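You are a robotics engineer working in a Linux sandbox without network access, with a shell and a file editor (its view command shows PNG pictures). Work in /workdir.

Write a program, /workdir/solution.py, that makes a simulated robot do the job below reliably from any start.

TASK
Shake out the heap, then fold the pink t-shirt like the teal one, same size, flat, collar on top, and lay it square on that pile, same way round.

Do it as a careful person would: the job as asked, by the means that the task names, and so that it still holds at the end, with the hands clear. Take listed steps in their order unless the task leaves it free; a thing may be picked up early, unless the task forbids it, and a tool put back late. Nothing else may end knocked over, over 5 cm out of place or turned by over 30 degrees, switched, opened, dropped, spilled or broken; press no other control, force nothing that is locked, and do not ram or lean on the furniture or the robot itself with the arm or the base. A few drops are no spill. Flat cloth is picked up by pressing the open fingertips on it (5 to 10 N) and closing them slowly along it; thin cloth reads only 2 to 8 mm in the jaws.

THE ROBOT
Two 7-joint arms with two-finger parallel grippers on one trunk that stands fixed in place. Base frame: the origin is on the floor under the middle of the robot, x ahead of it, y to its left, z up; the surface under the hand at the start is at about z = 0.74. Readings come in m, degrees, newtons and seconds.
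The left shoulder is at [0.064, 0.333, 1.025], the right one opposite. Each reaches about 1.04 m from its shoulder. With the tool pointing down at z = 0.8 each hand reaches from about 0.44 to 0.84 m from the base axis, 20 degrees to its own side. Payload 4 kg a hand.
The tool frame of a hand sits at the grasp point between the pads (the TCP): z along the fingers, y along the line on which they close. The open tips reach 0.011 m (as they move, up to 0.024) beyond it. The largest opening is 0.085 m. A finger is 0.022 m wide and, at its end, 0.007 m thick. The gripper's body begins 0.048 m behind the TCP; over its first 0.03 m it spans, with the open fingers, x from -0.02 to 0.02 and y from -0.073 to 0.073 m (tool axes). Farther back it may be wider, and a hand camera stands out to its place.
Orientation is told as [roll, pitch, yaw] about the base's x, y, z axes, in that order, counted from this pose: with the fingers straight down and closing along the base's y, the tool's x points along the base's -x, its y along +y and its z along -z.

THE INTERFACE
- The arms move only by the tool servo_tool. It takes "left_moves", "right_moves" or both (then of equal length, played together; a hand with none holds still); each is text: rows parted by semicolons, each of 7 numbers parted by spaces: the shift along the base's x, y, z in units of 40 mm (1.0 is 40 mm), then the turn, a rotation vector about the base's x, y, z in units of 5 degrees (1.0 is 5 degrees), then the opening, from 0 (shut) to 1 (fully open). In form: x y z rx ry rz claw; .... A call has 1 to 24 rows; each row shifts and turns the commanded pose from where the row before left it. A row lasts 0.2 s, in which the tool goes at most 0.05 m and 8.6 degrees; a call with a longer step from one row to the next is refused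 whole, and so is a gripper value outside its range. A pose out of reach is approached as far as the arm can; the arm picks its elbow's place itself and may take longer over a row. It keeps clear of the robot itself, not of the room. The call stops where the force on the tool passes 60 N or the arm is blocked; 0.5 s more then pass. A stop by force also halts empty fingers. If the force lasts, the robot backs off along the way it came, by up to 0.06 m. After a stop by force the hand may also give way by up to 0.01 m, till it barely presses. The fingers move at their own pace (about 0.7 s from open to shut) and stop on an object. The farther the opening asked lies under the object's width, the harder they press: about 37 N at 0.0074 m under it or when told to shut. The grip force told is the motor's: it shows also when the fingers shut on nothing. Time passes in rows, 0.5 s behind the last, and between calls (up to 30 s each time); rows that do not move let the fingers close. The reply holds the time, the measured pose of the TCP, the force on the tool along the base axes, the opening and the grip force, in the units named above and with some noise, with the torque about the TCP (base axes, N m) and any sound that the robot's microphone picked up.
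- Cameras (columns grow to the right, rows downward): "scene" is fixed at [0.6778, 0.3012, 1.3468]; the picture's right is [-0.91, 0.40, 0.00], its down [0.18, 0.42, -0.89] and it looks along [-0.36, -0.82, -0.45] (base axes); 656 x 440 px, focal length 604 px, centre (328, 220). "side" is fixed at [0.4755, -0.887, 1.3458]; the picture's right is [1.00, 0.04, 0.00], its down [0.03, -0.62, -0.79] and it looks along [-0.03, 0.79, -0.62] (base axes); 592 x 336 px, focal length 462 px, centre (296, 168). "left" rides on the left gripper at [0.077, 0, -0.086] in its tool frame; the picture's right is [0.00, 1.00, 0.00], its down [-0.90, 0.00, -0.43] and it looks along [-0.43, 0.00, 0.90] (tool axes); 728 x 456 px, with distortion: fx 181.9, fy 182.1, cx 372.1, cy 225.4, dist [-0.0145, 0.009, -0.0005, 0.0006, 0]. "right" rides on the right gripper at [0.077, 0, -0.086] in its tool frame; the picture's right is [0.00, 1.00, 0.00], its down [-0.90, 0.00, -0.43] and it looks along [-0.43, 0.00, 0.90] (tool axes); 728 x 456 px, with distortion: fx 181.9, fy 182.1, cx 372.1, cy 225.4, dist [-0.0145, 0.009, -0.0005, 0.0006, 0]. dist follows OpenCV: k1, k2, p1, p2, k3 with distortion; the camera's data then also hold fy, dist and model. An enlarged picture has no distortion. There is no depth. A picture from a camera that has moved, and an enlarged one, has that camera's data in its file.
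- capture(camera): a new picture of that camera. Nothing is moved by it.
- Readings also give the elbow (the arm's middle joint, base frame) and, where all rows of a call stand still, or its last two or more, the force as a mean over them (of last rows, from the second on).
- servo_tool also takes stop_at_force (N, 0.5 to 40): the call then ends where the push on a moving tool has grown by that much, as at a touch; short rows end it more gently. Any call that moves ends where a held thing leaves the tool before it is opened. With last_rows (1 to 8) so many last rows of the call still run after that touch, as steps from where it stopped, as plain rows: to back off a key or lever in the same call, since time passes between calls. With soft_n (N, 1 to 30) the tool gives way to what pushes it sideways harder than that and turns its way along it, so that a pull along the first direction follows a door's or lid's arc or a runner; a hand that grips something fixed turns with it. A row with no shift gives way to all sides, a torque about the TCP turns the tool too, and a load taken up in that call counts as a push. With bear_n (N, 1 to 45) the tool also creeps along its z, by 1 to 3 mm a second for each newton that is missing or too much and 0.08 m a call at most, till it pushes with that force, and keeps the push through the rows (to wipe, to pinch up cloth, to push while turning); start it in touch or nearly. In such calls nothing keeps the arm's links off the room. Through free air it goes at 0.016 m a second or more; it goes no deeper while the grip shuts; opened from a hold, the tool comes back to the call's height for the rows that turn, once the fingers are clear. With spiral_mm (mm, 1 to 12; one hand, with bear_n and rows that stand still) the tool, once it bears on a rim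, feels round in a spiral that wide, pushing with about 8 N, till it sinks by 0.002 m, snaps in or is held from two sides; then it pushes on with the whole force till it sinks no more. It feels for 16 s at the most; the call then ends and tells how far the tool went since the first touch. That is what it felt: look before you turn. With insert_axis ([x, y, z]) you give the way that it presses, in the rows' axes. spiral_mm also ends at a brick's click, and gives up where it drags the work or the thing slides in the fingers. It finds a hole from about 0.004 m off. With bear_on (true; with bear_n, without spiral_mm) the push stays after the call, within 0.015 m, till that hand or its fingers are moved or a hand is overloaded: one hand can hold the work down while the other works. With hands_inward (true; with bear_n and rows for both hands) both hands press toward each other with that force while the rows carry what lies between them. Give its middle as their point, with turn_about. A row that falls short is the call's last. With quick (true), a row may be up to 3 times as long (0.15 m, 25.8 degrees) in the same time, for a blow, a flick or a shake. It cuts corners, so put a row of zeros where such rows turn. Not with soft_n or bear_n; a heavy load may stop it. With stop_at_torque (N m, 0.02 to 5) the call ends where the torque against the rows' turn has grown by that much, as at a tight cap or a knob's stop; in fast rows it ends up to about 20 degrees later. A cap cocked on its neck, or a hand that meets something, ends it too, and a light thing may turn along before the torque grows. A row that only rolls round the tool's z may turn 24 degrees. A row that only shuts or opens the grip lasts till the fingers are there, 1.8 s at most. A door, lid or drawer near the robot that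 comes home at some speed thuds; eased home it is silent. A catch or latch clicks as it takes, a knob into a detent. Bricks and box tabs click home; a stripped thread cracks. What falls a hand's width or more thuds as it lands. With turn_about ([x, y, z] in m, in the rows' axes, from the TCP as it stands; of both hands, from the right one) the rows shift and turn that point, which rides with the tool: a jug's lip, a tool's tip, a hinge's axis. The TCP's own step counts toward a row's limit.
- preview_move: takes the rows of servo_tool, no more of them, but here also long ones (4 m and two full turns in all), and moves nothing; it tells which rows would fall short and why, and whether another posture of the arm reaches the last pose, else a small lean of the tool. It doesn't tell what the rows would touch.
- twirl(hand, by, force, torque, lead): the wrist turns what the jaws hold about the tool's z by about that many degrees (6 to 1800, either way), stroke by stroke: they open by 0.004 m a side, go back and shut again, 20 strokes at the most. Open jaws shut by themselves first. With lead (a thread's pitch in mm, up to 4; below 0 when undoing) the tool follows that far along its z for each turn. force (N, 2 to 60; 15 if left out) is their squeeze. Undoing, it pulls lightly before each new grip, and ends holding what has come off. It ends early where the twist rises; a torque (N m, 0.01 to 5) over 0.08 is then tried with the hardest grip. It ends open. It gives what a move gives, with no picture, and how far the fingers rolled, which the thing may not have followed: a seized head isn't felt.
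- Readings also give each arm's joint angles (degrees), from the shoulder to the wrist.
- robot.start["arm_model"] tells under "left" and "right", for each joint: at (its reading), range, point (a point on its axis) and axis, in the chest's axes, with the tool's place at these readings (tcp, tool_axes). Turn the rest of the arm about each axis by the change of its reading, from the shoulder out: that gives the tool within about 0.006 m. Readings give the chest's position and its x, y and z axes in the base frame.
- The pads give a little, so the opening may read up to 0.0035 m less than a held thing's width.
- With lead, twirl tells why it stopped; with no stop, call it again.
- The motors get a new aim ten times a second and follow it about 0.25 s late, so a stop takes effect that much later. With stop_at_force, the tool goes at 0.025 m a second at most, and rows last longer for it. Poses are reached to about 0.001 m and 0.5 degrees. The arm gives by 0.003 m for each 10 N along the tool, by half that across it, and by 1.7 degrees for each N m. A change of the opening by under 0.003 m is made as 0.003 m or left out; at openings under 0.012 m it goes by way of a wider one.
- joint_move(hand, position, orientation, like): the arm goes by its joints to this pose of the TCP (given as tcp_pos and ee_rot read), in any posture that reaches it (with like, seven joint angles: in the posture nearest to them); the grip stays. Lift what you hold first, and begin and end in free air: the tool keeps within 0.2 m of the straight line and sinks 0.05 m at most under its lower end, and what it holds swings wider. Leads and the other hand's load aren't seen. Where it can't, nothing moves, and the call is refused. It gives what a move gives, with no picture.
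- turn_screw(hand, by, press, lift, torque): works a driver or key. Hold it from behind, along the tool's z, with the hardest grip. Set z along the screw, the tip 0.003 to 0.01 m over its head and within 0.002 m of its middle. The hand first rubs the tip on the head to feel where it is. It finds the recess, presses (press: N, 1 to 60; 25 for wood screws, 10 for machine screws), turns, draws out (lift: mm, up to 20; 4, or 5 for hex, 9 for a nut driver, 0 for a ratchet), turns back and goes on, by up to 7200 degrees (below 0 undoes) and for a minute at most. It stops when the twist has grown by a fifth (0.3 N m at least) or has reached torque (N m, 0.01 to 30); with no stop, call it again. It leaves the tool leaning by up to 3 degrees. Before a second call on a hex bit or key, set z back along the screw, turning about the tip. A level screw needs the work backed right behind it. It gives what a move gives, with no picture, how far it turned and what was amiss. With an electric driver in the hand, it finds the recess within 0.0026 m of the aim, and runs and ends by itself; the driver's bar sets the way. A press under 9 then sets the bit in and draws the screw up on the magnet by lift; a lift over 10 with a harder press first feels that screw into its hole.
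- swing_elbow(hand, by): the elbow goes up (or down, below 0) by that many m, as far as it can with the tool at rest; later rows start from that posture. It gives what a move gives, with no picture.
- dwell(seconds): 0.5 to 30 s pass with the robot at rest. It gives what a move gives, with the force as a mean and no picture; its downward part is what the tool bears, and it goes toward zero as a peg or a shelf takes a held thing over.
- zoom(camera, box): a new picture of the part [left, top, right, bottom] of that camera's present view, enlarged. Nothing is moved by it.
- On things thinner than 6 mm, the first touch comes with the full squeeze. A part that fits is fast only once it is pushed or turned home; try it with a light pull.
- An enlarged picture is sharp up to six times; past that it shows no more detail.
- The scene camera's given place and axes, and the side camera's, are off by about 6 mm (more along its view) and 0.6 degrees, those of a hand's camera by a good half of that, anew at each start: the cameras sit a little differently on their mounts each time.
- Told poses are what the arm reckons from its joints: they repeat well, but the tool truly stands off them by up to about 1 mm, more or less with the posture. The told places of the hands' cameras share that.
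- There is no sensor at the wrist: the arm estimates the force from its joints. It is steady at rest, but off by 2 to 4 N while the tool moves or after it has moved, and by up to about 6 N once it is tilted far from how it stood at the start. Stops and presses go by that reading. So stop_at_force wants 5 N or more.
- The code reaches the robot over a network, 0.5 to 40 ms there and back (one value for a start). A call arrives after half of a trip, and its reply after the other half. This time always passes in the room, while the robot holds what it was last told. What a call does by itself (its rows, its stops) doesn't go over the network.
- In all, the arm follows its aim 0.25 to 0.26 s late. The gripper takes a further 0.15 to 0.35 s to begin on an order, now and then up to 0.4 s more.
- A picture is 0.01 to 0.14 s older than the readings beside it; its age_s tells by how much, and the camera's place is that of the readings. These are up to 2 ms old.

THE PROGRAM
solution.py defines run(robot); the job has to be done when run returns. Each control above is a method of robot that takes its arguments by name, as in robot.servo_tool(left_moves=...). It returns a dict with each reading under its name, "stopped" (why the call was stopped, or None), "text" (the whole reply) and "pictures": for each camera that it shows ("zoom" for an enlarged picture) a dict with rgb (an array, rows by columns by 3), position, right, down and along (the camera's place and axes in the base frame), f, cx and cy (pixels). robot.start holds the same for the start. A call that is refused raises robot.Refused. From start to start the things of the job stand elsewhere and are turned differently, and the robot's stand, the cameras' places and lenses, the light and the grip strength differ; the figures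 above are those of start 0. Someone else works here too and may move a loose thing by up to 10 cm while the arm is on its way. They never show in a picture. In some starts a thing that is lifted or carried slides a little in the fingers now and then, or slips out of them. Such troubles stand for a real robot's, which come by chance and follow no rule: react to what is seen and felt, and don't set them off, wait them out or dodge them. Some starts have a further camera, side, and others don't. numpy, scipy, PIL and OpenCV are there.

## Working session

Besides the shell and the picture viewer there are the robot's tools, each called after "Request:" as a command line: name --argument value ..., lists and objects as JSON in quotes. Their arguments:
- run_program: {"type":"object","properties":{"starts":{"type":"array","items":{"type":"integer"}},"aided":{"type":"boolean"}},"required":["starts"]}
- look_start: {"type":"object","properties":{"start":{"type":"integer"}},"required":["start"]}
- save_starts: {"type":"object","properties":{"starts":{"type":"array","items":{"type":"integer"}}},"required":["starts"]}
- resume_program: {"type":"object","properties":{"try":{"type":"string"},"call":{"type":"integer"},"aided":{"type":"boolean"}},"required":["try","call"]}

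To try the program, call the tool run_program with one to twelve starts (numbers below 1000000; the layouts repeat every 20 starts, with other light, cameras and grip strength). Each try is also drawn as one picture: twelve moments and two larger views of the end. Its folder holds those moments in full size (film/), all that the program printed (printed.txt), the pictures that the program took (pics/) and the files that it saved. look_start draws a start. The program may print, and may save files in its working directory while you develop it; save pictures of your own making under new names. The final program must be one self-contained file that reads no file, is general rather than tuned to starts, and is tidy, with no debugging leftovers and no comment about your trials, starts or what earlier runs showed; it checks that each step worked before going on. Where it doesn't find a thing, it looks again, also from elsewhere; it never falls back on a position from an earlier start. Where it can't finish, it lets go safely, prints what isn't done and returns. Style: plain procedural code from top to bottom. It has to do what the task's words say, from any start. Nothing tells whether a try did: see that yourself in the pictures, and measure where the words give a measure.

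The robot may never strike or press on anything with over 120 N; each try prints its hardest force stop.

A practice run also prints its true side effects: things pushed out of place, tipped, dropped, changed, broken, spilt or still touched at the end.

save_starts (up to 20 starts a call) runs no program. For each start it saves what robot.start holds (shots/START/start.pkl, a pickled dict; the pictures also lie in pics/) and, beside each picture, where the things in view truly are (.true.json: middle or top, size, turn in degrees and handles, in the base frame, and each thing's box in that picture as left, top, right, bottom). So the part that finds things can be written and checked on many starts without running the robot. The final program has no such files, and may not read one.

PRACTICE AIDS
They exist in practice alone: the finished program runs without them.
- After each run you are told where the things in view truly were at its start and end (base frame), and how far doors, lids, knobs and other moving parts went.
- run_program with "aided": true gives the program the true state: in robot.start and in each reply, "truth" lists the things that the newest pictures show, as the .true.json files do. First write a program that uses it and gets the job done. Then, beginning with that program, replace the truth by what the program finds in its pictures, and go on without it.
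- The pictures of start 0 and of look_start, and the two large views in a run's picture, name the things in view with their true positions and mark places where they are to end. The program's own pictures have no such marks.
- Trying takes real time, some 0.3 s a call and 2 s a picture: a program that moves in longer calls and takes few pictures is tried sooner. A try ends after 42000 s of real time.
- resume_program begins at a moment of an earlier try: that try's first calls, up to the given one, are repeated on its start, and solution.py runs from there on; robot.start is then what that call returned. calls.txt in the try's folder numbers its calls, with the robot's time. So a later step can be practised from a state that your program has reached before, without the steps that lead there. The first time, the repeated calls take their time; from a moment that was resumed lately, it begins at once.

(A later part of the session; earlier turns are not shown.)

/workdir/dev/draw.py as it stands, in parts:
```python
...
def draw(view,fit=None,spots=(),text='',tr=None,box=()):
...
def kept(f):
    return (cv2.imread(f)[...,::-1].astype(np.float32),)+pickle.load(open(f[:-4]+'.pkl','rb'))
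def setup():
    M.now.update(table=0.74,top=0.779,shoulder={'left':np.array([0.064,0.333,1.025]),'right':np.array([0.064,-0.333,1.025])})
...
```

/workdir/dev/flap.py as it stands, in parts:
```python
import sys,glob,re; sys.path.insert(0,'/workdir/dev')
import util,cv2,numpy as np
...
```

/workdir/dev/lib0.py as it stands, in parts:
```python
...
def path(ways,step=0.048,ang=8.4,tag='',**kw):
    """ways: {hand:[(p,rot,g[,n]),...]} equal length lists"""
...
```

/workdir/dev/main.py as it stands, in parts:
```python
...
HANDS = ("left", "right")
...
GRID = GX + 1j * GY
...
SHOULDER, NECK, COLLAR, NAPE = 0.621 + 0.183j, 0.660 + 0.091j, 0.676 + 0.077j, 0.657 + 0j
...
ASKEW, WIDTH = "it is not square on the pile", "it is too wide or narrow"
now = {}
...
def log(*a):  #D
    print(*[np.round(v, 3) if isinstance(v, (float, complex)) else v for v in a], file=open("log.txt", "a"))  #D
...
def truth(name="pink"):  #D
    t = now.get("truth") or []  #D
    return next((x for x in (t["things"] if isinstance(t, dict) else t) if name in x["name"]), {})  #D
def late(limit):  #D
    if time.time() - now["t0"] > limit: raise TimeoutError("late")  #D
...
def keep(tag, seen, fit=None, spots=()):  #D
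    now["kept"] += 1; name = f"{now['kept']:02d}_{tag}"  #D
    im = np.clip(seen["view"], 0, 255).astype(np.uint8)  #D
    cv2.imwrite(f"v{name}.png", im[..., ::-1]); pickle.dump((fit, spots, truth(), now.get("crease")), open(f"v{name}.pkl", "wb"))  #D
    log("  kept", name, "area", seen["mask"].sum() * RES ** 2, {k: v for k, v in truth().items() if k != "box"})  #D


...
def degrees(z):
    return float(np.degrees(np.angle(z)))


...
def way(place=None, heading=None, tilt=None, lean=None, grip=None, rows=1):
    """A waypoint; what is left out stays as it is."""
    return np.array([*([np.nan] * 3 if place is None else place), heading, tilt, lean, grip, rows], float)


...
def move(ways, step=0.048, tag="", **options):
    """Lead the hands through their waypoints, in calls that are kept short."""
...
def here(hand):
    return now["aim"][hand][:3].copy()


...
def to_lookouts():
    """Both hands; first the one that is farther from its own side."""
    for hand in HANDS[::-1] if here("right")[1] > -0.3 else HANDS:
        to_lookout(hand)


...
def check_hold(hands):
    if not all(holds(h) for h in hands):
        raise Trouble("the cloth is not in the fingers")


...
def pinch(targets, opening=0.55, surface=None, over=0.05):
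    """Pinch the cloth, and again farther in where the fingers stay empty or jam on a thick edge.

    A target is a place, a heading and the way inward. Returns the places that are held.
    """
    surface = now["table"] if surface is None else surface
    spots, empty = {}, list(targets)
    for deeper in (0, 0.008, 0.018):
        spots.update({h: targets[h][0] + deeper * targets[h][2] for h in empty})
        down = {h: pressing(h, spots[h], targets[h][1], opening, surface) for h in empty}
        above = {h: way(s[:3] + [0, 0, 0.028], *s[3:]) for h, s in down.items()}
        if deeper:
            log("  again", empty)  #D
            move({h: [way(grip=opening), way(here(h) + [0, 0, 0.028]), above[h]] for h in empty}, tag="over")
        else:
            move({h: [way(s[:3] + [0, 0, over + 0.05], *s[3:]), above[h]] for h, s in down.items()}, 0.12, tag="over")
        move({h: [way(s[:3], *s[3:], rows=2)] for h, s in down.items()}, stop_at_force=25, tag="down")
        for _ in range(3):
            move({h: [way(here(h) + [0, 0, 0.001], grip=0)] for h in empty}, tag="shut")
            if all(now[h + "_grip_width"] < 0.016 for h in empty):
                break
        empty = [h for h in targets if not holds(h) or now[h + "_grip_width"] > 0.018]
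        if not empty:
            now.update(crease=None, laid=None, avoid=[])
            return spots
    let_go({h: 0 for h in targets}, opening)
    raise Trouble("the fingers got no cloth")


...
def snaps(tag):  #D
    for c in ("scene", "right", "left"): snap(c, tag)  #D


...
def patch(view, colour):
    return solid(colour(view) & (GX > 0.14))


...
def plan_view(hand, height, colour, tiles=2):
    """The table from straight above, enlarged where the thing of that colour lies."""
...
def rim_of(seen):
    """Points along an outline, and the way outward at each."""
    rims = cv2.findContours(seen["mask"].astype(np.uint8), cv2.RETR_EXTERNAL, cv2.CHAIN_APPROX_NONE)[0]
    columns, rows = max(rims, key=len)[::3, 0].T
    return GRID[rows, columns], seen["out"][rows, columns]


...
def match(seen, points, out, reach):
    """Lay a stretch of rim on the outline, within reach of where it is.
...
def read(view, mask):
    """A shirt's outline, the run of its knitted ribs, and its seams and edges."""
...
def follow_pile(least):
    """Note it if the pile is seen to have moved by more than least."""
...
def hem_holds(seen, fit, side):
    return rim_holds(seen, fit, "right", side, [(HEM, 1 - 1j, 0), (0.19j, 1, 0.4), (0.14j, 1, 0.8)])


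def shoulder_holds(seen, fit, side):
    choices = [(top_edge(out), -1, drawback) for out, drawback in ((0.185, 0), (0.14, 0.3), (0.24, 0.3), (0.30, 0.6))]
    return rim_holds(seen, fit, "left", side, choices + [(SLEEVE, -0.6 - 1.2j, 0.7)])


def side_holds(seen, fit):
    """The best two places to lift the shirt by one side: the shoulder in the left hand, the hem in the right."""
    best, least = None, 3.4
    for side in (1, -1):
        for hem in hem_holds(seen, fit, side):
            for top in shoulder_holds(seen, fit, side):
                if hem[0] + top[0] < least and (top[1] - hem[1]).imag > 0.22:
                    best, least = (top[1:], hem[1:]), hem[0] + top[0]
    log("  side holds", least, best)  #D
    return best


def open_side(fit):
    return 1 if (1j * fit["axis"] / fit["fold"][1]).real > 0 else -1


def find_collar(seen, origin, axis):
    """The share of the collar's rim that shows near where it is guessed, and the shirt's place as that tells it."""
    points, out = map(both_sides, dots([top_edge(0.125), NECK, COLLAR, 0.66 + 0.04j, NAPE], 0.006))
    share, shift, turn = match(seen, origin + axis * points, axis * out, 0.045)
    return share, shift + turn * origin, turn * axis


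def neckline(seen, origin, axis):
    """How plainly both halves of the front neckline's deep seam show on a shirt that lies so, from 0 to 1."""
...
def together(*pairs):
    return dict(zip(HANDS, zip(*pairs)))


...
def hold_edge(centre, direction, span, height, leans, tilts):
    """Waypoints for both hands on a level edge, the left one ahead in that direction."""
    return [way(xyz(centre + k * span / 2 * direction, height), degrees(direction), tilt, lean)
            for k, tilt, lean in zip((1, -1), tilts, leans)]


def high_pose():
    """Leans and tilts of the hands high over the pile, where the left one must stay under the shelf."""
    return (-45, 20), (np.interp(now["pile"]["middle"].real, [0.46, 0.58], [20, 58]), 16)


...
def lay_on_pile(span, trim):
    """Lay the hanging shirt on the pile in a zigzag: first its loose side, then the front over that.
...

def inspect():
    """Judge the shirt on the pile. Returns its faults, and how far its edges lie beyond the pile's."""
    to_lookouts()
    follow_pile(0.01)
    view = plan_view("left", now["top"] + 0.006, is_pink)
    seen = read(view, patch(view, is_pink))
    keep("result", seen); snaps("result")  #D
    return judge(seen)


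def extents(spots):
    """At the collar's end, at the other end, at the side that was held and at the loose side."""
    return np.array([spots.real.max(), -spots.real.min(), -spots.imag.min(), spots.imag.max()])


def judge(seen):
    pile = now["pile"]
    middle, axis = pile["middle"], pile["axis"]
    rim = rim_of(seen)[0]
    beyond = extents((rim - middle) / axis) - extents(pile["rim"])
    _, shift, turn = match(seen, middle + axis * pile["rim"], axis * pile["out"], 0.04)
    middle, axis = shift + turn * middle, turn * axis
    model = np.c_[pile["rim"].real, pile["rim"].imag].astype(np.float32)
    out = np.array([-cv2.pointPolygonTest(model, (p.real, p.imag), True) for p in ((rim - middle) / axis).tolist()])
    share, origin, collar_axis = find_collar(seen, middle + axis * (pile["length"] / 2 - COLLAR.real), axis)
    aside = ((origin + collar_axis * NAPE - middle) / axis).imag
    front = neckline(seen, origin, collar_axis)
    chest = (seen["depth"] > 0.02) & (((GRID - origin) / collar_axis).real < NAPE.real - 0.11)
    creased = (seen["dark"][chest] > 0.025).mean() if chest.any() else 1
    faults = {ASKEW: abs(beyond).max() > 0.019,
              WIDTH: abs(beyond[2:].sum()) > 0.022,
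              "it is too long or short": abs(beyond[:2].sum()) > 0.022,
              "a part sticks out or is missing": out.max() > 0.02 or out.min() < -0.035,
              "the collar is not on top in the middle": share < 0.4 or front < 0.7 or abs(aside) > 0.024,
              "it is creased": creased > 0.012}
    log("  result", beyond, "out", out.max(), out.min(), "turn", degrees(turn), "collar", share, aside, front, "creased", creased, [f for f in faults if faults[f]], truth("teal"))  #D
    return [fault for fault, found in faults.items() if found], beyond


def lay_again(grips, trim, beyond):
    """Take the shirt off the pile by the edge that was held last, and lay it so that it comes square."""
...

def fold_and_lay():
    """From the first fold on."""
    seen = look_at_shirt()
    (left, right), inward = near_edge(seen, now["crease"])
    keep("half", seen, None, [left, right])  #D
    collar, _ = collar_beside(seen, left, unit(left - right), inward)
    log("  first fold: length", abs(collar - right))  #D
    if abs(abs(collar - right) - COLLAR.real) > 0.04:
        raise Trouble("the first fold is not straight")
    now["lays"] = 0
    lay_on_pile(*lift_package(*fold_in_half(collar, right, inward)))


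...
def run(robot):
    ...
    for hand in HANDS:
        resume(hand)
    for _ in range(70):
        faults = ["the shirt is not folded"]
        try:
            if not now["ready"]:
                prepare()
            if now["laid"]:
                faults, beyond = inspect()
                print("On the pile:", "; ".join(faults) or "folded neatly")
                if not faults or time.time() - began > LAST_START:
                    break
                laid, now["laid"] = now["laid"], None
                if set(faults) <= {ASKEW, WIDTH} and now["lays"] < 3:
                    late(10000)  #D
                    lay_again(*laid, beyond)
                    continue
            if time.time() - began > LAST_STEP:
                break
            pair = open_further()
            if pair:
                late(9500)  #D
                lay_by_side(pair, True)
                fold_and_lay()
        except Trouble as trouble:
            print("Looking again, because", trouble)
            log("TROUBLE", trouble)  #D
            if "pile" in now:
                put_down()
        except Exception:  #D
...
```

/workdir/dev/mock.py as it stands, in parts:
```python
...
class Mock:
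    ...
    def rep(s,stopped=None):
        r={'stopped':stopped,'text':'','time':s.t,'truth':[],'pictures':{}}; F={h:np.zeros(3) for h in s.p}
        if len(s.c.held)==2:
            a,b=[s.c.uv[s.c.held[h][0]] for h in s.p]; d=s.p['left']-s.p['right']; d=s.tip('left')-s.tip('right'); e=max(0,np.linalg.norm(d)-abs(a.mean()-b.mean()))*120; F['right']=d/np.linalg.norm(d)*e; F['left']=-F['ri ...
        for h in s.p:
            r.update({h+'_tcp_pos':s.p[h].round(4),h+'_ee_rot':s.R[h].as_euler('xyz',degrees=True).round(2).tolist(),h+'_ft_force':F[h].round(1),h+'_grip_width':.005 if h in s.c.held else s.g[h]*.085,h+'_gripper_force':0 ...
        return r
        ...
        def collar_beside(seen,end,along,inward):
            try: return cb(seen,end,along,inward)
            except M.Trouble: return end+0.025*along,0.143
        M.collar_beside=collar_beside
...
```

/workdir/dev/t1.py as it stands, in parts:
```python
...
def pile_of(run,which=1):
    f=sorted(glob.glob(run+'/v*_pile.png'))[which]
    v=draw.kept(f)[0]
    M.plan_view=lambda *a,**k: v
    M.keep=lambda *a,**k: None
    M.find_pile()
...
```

```bash
cd /workdir; python3 - <<'E'
s=open('dev/main.py').read()
def rep(a,b,n=1):
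    global s
    assert s.count(a)==n,(s.count(a),a)
    s=s.replace(a,b)
rep('''[way(grip=opening), way(here(h) + [0, 0, 0.028]), above[h]] for h in empty}''','''[way(here(h) + [0, 0, 0.005]), way(grip=opening), way(here(h) + [0, 0, 0.028]), above[h]] for h in empty}''')
open('dev/main.py','w').write(s)
E
cat > dev/t9.py <<'E'
import sys,glob,pickle,time; sys.path.insert(0,'/workdir/dev')
import numpy as np, cv2, util, draw, t1
import main as M
draw.setup(); ims=[]
M.log=lambda *a:None
for run in sys.argv[1:]:
    t1.pile_of(run); prev=''
    for f in sorted(glob.glob(run+'/v*.png')):
        v,fit,spots,tr,cr=draw.kept(f)
        if fit and 'fold' in fit and fit['score']>0.95:
            seen=M.read(v,M.patch(v,M.is_pink)); o=M.open_side(fit)
            print(f[5:-4].ljust(30),prev.ljust(6),round(fit['score'],2),'axis',round(M.degrees(fit['axis'])),'open:',np.round([h[0] for h in M.shoulder_holds(seen,fit,o)],1),np.round([h[0] for h in M.hem_holds(seen,fit,o)],1),'crease:',np.round([h[0] for h in M.shoulder_holds(seen,fit,-o)],1),np.round([h[0] for h in M.hem_holds(seen,fit,-o)],1))
        prev=f.split('_')[-1][:-4]
E
python3 dev/t9.py runs/019_start*
```

```text
019_start24/v05_side           tip    1.86 axis 139 open: [9.  0.4 9.3 9.6 9.7] [0.9 1.  6.8] crease: [1.1 0.9 3.6 4.2 2.8] [9.1 8.5 8.3]
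019_start24/v06_side           side   1.93 axis 91 open: [0.  0.5 0.3 2.5 9.7] [0.  0.4 1.8] crease: [ 0.8  1.   7.6  9.8 10.9] [5.3 1.1 1.4]
019_start24/v07_fold_side      side   2.14 axis 93 open: [0.5 0.7 1.3 4.2 9.7] [1.1 0.5 0.9] crease: [ 0.6  0.8  1.6  8.9 10.5] [0.6 1.  1. ]
019_start25/v07_hem            tip    1.63 axis -9 open: [9.  9.3 9.3 9.6 9.7] [1.4 1.2 1.1] crease: [7.8 9.7 6.  5.8 2.7] [0.2 0.4 0.8]
019_start25/v08_side           hem    2.14 axis 76 open: [0.  0.4 0.3 0.7 0.9] [0.1 0.5 0.8] crease: [ 7.   1.2  9.2 12.7  9.8] [0.5 1.1 0.9]
019_start25/v09_fold_side      side   2.25 axis 95 open: [0.  0.3 0.5 2.8 4.3] [0.4 0.6 1. ] crease: [ 0.6  0.9  1.5  8.6 10.3] [0.8 1.  1.9]
019_start26/v05_tip            tip    1.17 axis -134 open: [0.1 1.  0.9 2.1 2.7] [4.3 2.4 2.3] crease: [9.  9.3 9.3 9.6 9.7] [9.3 9.7 9.6]
019_start26/v06_hem            tip    1.78 axis -140 open: [0.4 9.3 0.4 0.7 0.9] [1.3 1.9 5.2] crease: [9.  9.3 9.3 9.6 9.7] [9.2 9.5 8.6]
019_start26/v07_side           hem    1.38 axis 48 open: [0.6 6.7 1.1 2.5 2.9] [3.2 2.2 1.8] crease: [4.1 0.3 5.  9.6 9.7] [3.2 3.1 2.8]
019_start26/v09_tip            tip    1.52 axis -115 open: [9.  9.3 9.3 1.2 0.8] [3.1 2.6 2.9] crease: [9.  9.3 9.3 9.6 9.7] [5.4 6.2 7.1]
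019_start27/v05_hem            tip    1.38 axis -152 open: [9.  9.3 9.3 0.8 1. ] [1.2 0.6 0.9] crease: [9.  9.3 9.3 9.6 9.7] [6.6 7.9 9.6]
019_start27/v08_side           tip    1.06 axis 115 open: [2.2 2.3 9.3 9.6 9.7] [1.3 0.9 2. ] crease: [0.5 6.2 0.9 5.7 1.1] [0.9 1.3 0.9]
019_start27/v09_side           side   1.57 axis 91 open: [0.1 0.3 1.2 3.8 9.7] [0.3 0.6 1.9] crease: [0.7 1.  1.1 9.1 9.3] [1.8 2.1 3.8]
019_start27/v10_fold_side      side   2.02 axis 96 open: [0.7 0.9 0.4 2.7 4.3] [0.2 0.5 0.8] crease: [ 0.6  1.   6.5  8.7 10.2] [0.9 1.  1.1]
019_start28/v05_hem            tip    1.62 axis 138 open: [9.  9.3 9.3 9.6 9.7] [1.3 1.1 1.7] crease: [0.2 0.5 0.4 1.4 1.6] [8.7 8.1 7.9]
019_start28/v06_side           hem    1.68 axis 139 open: [9.  0.5 9.3 9.6 9.7] [1.  0.9 6.9] crease: [0.1 0.4 0.3 1.9 1.3] [9.5 9.  8.7]
019_start28/v07_side           side   2.14 axis 97 open: [0.2 0.5 0.5 2.2 3.7] [0.1 0.5 0.8] crease: [ 0.9  1.1  7.4 10.3 12.5] [0.7 1.  2.2]
019_start28/v08_fold_side      side   2.11 axis 92 open: [0.5 0.8 0.3 2.7 4.5] [0.2 0.6 1. ] crease: [ 0.9  0.8  1.4  8.3 11.5] [0.5 1.3 1.4]
019_start29/v05_side           tip    1.64 axis 52 open: [1.1 0.9 1.2 3.6 4.6] [2.7 1.9 2.1] crease: [0.3 0.5 9.3 9.6 9.7] [0.5 1.5 1. ]
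019_start29/v06_side           side   2.22 axis 92 open: [0.3 0.6 1.7 4.5 9.7] [0.4 0.5 1.8] crease: [0.7 0.8 1.1 8.  9.7] [0.5 1.1 1.1]
019_start29/v07_fold_side      side   2.07 axis 91 open: [0.9 1.  1.1 3.7 5.6] [0.1 0.5 0.9] crease: [1.1 0.9 1.1 7.9 9.4] [0.7 1.3 1.4]
019_start29/v14_hem            tip    1.58 axis 0 open: [5.7 8.5 5.1 2.2 3.2] [0.2 0.4 0.8] crease: [9.  9.3 9.3 9.6 9.7] [0.2 0.5 0.9]
019_start30/v05_side           tip    1.89 axis 133 open: [0.2 0.5 0.7 9.6 9.7] [0.8 1.  1.3] crease: [0.1 0.4 0.8 1.8 1.4] [7.2 6.6 6.8]
019_start30/v06_side           side   1.28 axis 95 open: [2.  2.1 2.6 4.2 5.6] [1.1 1.6 2. ] crease: [ 0.6  1.4  6.3  8.3 10.1] [0.6 1.  1.5]
019_start30/v07_side           side   1.7 axis 96 open: [1.2 1.3 1.9 2.7 3.6] [1.  1.5 2. ] crease: [ 1.2  0.9  8.6 10.6 11.6] [0.7 1.  1.4]
019_start30/v08_side           side   1.64 axis 97 open: [1.  1.5 1.7 2.5 3.3] [1.  1.6 2.2] crease: [ 7.6  1.   8.5 10.7 11.8] [0.8 1.2 1.4]
019_start30/v09_hem            side   1.72 axis 93 open: [0.1 0.3 0.5 1.3 2.7] [1.3 1.4 2. ] crease: [ 1.1  0.9  7.6  9.9 10.8] [5.1 0.9 1.4]
019_start30/v10_side           hem    1.51 axis 133 open: [2.1 2.3 2.2 1.7 1.9] [1.3 1.4 1.5] crease: [1.  0.9 1.5 2.2 2.4] [5.9 6.3 6.8]
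019_start30/v11_side           side   1.53 axis 87 open: [1.3 1.5 1.8 4.  5.5] [1.3 1.4 2.1] crease: [0.9 1.1 0.9 7.1 8.4] [0.6 1.1 1.4]
019_start30/v12_side           side   1.81 axis 84 open: [0.2 1.6 1.1 4.1 9.7] [1.1 1.4 2. ] crease: [0.6 1.3 1.  6.9 7.9] [6.4 1.  1.5]
019_start31/v05_hem            tip    1.72 axis -4 open: [9.  9.3 9.3 9.6 9.7] [0.2 0.5 0.9] crease: [6.4 8.3 5.2 1.6 2.5] [0.  0.4 0.8]
019_start31/v07_side           tip    1.54 axis 83 open: [2.6 3.5 2.1 2.9 4.4] [0.1 0.4 1.8] crease: [0.6 1.2 1.4 7.5 8.5] [0.8 0.9 1.8]
019_start32/v07_hem            tip    2.09 axis -95 open: [9.  9.3 9.3 9.6 9.7] [0.3 0.5 0.8] crease: [9.  9.3 9.3 9.6 9.7] [6.3 1.1 1.7]
019_start32/v08_side           hem    1.76 axis 138 open: [0.3 0.7 9.3 9.6 9.7] [0.6 1.  6.7] crease: [0.  0.3 1.4 1.3 1.3] [10.2  8.3  7.6]
019_start32/v09_side           side   2.03 axis 94 open: [0.4 0.6 0.3 2.6 4. ] [0.2 1.4 1.8] crease: [ 0.9  0.8  7.3 10.  11. ] [0.6 0.9 1.3]
019_start32/v10_fold_side      side   2.13 axis 88 open: [0.9 1.5 1.2 3.4 4.9] [1.1 0.4 0.8] crease: [0.6 0.9 1.3 9.9 9.7] [0.6 0.9 1.4]
019_start33/v04_side           tip    1.52 axis 102 open: [0.  0.4 0.3 0.9 2.2] [2.8 2.3 2.4] crease: [0.9 1.1 6.  5.5 6.6] [7.7 7.9 7.8]
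019_start33/v05_side           side   2.16 axis 88 open: [0.8 1.  9.3 9.6 9.7] [0.2 0.4 0.8] crease: [0.7 1.  1.1 7.9 9.7] [0.7 1.2 1.5]
019_start33/v06_fold_side      side   2.08 axis 91 open: [1.1 1.3 1.3 9.6 9.7] [0.1 0.5 1. ] crease: [0.9 1.1 1.2 7.9 9.4] [0.6 1.1 1.4]
019_start33/v13_side           result 1.19 axis 100 open: [4.8 5.3 6.1 1.9 2.1] [1.2 1.9 2.5] crease: [5.3 1.1 6.1 3.3 3. ] [0.1 1.2 6.3]
019_start33/v14_hem            side   1.38 axis -54 open: [9.  9.3 9.3 9.6 9.7] [2.6 1.8 1.4] crease: [9.  9.3 9.3 9.6 9.7] [8.5 9.1 9.6]
019_start34/v05_hem            tip    1.59 axis -138 open: [9.  9.3 9.3 0.6 1.1] [0.9 1.4 1.6] crease: [9.  9.3 9.3 9.6 9.7] [8.2 8.2 8.5]
019_start34/v07_side           tip    1.02 axis 116 open: [9.  2.2 9.3 9.6 9.7] [0.6 1.3 1.3] crease: [1.1 1.  1.  0.6 1.8] [1.6 0.8 1.3]
019_start34/v08_hem            side   1.3 axis -107 open: [9.  9.3 9.3 9.6 9.7] [2.3 2.4 1.8] crease: [9.  9.3 9.3 9.6 9.7] [2.  2.  2.3]
019_start34/v09_hem            hem    1.64 axis -64 open: [9.  9.3 9.3 9.6 9.7] [0.1 1.4 1. ] crease: [9.  9.3 9.3 9.6 9.7] [0.8 1.1 2. ]
019_start35/v05_hem            tip    1.79 axis -146 open: [9.  9.3 9.3 0.8 1.1] [0.8 0.9 6.5] crease: [9.  9.3 9.3 9.6 9.7] [10.1  9.1  8.6]
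019_start35/v06_side           hem    1.58 axis 138 open: [0.2 0.4 9.3 9.6 9.7] [0.8 1.  6.2] crease: [0.2 0.5 0.4 1.2 9.7] [8.8 9.  8.1]
019_start35/v07_fold_side      side   2.03 axis 91 open: [0.7 0.9 0.9 3.  4.6] [0.2 0.5 0.8] crease: [ 0.6  0.8  7.1  9.8 10.7] [0.6 1.  1.5]
019_start35/v14_side           tip    1.02 axis 20 open: [2.6 3.5 6.1 1.8 2.7] [0.  0.4 0.9] crease: [9.  9.3 9.3 9.6 9.7] [3.6 3.  3.3]
019_start35/v15_side           side   1.37 axis 87 open: [1.8 2.2 2.2 3.8 5.1] [1.  0.7 0.8] crease: [1.2 2.4 1.3 6.6 6.9] [0.6 1.2 1.3]
```

```bash
cd /workdir; python3 - <<'E'
s=open('dev/main.py').read()
def rep(a,b,n=1):
    global s
    assert s.count(a)==n,(s.count(a),a)
    s=s.replace(a,b)
rep("((0.185, 0), (0.14, 0.3), (0.24, 0.3), (0.30, 0.6))","((0.185, 0), (0.14, 0.3), (0.24, 0.3), (0.30, 0.6), (0.11, 0.9))")
rep('''    for side in (1, -1):
        for hem in hem_holds(seen, fit, side):
            for top in shoulder_holds(seen, fit, side):
                if hem[0] + top[0] < least and (top[1] - hem[1]).imag > 0.22:
                    best, least = (top[1:], hem[1:]), hem[0] + top[0]
''','''    for side in (1, -1):
        repeat = 1.2 if now["turns"] and side != open_side(fit) else 0
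        for hem in hem_holds(seen, fit, side):
            for top in shoulder_holds(seen, fit, side):
                if hem[0] + top[0] + repeat < least and (top[1] - hem[1]).imag > 0.22:
                    best, least = (top[1:], hem[1:]), hem[0] + top[0] + repeat
''')
rep(s[s.index('def inspect'):s.index('def fold_and_lay')],'''def inspect():
    """Judge the shirt on the pile. Returns its faults, and the trim that would put it square."""
    to_lookouts()
    follow_pile(0.01)
    view = plan_view("left", now["top"] + 0.006, is_pink)
    seen = read(view, patch(view, is_pink))
    keep("result", seen); snaps("result")  #D
    return judge(seen)


def extents(spots):
    """At the collar's end, at the other end, at the side that was held and at the loose side."""
    return np.array([spots.real.max(), -spots.real.min(), -spots.imag.min(), spots.imag.max()])


def sides(spots):
    """How far to the left the held side and the loose side lie, each toward the collar and toward the other end."""
    strips = [spots.imag[abs(spots.real - along) < 0.012] for along in (0.1, -0.14)]
    return np.array([[strip.min(initial=0) for strip in strips], [strip.max(initial=0) for strip in strips]])


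def judge(seen):
    pile = now["pile"]
    middle, axis = pile["middle"], pile["axis"]
    rim = rim_of(seen)[0]
    beyond = extents((rim - middle) / axis) - extents(pile["rim"])
    held, loose = np.clip(sides((rim - middle) / axis) - sides(pile["rim"]), -0.04, 0.04)
    _, shift, turn = match(seen, middle + axis * pile["rim"], axis * pile["out"], 0.04)
    middle, axis = shift + turn * middle, turn * axis
    model = np.c_[pile["rim"].real, pile["rim"].imag].astype(np.float32)
    out = np.array([-cv2.pointPolygonTest(model, (p.real, p.imag), True) for p in ((rim - middle) / axis).tolist()])
    share, origin, collar_axis = find_collar(seen, middle + axis * (pile["length"] / 2 - COLLAR.real), axis)
    aside = ((origin + collar_axis * NAPE - middle) / axis).imag
    front = neckline(seen, origin, collar_axis)
    chest = (seen["depth"] > 0.02) & (((GRID - origin) / collar_axis).real < NAPE.real - 0.11)
    creased = (seen["dark"][chest] > 0.025).mean() if chest.any() else 1
    faults = {ASKEW: abs(beyond).max() > 0.019,
              WIDTH: abs(beyond[2:].sum()) > 0.022,
              "it is too long or short": abs(beyond[:2].sum()) > 0.022,
              "a part sticks out or is missing": out.max() > 0.02 or out.min() < -0.035,
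              "the collar is not on top in the middle": share < 0.4 or front < 0.7 or abs(aside) > 0.024,
              "it is creased": creased > 0.012}
    log("  result", beyond, "sides", held, loose, "out", out.max(), out.min(), "turn", degrees(turn), "collar", share, aside, front, "creased", creased, [f for f in faults if faults[f]], truth("teal"))  #D
    now["front"] = front  #D
    fixes = {"along": np.clip(beyond[1] - beyond[0], -0.06, 0.06) / 2, "held": held, "loose": 2 * loose - held}
    return [fault for fault, found in faults.items() if found], fixes


def lay_again(grips, trim, fixes):
    """Take the shirt off the pile by the edge that was held last, and lay it so that it comes square."""
    axis = now["pile"]["axis"]
    inward = 1j * axis
    targets = {h: (spot + 0.006 * inward, degrees(axis), inward) for h, spot in zip(HANDS, grips)}
    spots = list(pinch(targets, 0.7, now["top"] + 0.002).values())
    span, centre = abs(spots[0] - spots[1]), np.mean(spots)
    move(together(hold_edge(centre + 0.2 * inward, axis, span, now["top"] + 0.27, (-20, 22), (10, 0)),
                  hold_edge(centre + 0.1 * inward, axis, span, now["top"] + 0.53, *high_pose())), 0.08, tag="lift again")
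    check_hold(HANDS)
    lay_on_pile(span, {name: trim[name] + 0.7 * fixes[name] for name in trim})


''')
rep('''                faults, beyond = inspect()
                print("On the pile:", "; ".join(faults) or "folded neatly")
''','''                faults, fixes = inspect()
                print("On the pile:", "; ".join(faults) or "folded neatly")
                if now["lays"] < 2 and now["front"] > 0.7: faults = [ASKEW]  #D
''')
rep("lay_again(*laid, beyond)","lay_again(*laid, fixes)")
rep("late(10000)","late(10800)")
rep("late(9500)","late(9500)")
open('dev/main.py','w').write(s)
m=open('dev/mock.py').read()
m=m.replace("return end+0.025*along,0.143","return end+0.025*along,0.0").replace("h+'_gripper_force':0,","h+'_gripper_force':20,")
open('dev/mock.py','w').write(m)
E
python3 dev/t9.py runs/019_start28 runs/019_start24| cut -c1-150; FORCE=1 LIM=170 python3 dev/mock.py 17 flatR
```

```text
019_start28/v05_hem            tip    1.62 axis 138 open: [9.  9.3 9.3 9.6 1.  9.7] [1.3 1.1 1.7] crease: [0.2 0.5 0.4 1.4 1.1 1.6] [8.7 8.1 7.9]
019_start28/v06_side           hem    1.68 axis 139 open: [9.  0.5 9.3 9.6 1.  9.7] [1.  0.9 6.9] crease: [0.1 0.4 0.3 1.9 1.  1.3] [9.5 9.  8.7]
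019_start28/v07_side           side   2.14 axis 97 open: [0.2 0.5 0.5 2.2 1.1 3.7] [0.1 0.5 0.8] crease: [ 0.9  1.1  7.4 10.3  1.4 12.5] [0.7 1.  2.2]
019_start28/v08_fold_side      side   2.11 axis 92 open: [0.5 0.8 0.3 2.7 1.3 4.5] [0.2 0.6 1. ] crease: [ 0.9  0.8  1.4  8.3  1.7 11.5] [0.5 1.3 1.4]
019_start24/v05_side           tip    1.86 axis 139 open: [9.  0.4 9.3 9.6 0.9 9.7] [0.9 1.  6.8] crease: [1.1 0.9 3.6 4.2 1.1 2.8] [9.1 8.5 8.3]
019_start24/v06_side           side   1.93 axis 91 open: [0.  0.5 0.3 2.5 1.1 9.7] [0.  0.4 1.8] crease: [ 0.8  1.   7.6  9.8  1.5 10.9] [5.3 1.1 1.4]
019_start24/v07_fold_side      side   2.14 axis 93 open: [0.5 0.7 1.3 4.2 1.4 9.7] [1.1 0.5 0.9] crease: [ 0.6  0.8  1.6  8.9  1.4 10.5] [0.6 1.  1. ]
pile ((0.578+0.038j), np.complex128(0.9993908270190958+0.03489949670250097j))
  t=21 UPR left [ 0.48 -0.02  1.19] [ -1.   2. -44.  96.   8.  35.  -9.]
  t=29 UPR right [ 0.54 -0.49  1.5 ] [-33.   2. -15.  45.   0.  75.   0.]
  t=30 UPR right [ 0.41 -0.47  1.53] [-36. -22.  -3.  72. -14.  58.  10.]
  t=33 UPR right [ 0.49 -0.45  1.61] [-37.  -3. -15.  37.  -9.  74.   5.]
  t=41 UPR left [ 0.25 -0.21  1.27] [ 57.   3. -13.  82.  -1.  45.   2.]
  t=164 SHELF left [0.62 0.32 1.38]
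On the pile: it is not square on the pile
Traceback (most recent call last):
  File "/workdir/dev/main.py", line 1268, in run
    late(10800)  #D
    ~~~~^^^^^^^
  File "/workdir/dev/mock.py", line 160, in late
    if r.t>LIM: raise TimeoutError('late')
                ^^^^^^^^^^^^^^^^^^^^^^^^^^
TimeoutError: late

Not done: it is not square on the pile
T 174.64613363682 real 172.51819801330566
```

```bash
cd /workdir; (FORCE=1 LIM=230 timeout 500 python3 dev/mock.py 17 flatR 2>&1 | tail -25); grep -n "lay \|result" /tmp/mock/flatR_start17/log.txt | cut -c1-260
```

```text
On the pile: it is creased
  t=195 UPR left [0.35 0.3  1.2 ] [-21.  -5. -23.  84.  -2.  96.  -3.]
  t=202 UPR right [ 0.59 -0.24  1.3 ] [-27.  -4. -32.  87.  -8.  42.   7.]
  t=202 UPR right [ 0.57 -0.31  1.38] [-31.  -8. -26.  80. -11.  48.   9.]
  t=207 UPR left [ 0.48 -0.02  1.19] [ -1.   2. -44.  96.   8.  35.  -9.]
  t=210 UPR right [ 0.41 -0.47  1.53] [-40. -22.  -4.  72. -18.  59.  12.]
  t=213 UPR right [ 0.51 -0.48  1.52] [-44.  -5. -19.  53.  -9.  67.   5.]
  t=215 UPR right [ 0.49 -0.42  1.09] [-40.   1. -28. 104.  -2.  50.   4.]
  t=223 UPR left [ 0.48 -0.02  1.19] [ -1.   2. -44.  96.   8.  35.  -9.]
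  t=232 UPR right [ 0.52 -0.49  1.39] [-46.   2. -28.  56.   1.  79.   0.]
  t=233 UPR right [ 0.41 -0.47  1.53] [-48. -23.  -6.  72. -25.  60.  17.]
  t=236 UPR right [ 0.5  -0.45  1.57] [-54.  -6. -24.  47. -18.  71.  10.]
  t=244 UPR left [ 0.25 -0.21  1.27] [ 57.   3. -14.  82.  -1.  45.   2.]
"/workdir/dev/mock.py", line 156, in further
    return of()
  File "/workdir/dev/main.py", line 967, in open_further
    keep("side", seen, fit, [p[0] for p in pair]); late(8800)  #D
                                                   ~~~~^^^^^^
  File "/workdir/dev/mock.py", line 160, in late
    if r.t>LIM: raise TimeoutError('late')
                ^^^^^^^^^^^^^^^^^^^^^^^^^^
TimeoutError: late

Not done: the shirt is not folded
T 253.85094565355692 real 319.8803381919861
79:[lay 11r] real 4 sim 43.2 (+2.7)  
369:  lay {'along': np.float64(-0.033999999999844516), 'held': array([-0.007,  0.   ]), 'loose': array([0., 0.])}
403:  kept 14_result area 0.1 {}
404:   pic 084_scene.png result {}
405:   pic 085_right.png result {}
406:   pic 086_left.png result {}
407:  result [0.001 0.009 0.009 0.012] sides [-0.003 -0.006] [-0.006  0.012] out 0.037 -0.03 turn -5.348 collar 0.398 0.007 0.514 creased 0.031 ['a part sticks out or is missing', 'the collar is not on top in the middle', 'it is creased'] {}
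420:  lay {'along': np.float64(-0.03124711544963545), 'held': array([-0.009, -0.004]), 'loose': array([-0.006,  0.021])}
454:  kept 15_result area 0.098 {}
455:   pic 102_scene.png result {}
456:   pic 103_right.png result {}
457:   pic 104_left.png result {}
458:  result [-0.033  0.016  0.026  0.015] sides [-0.01  -0.016] [0.015 0.011] out 0.037 -0.057 turn 1.401 collar 0.542 -0.034 0.389 creased 0.016 ['it is not square on the pile', 'it is too wide or narrow', 'a part sticks out or is missing', 'the collar is no
544:[lay 11r] real 6 sim 246.8 (+2.7)  
```

```bash
cd /workdir; cp dev/main.py solution.py; cp dev/main.py dev/main_r5.py
```

```text
(no output)
```

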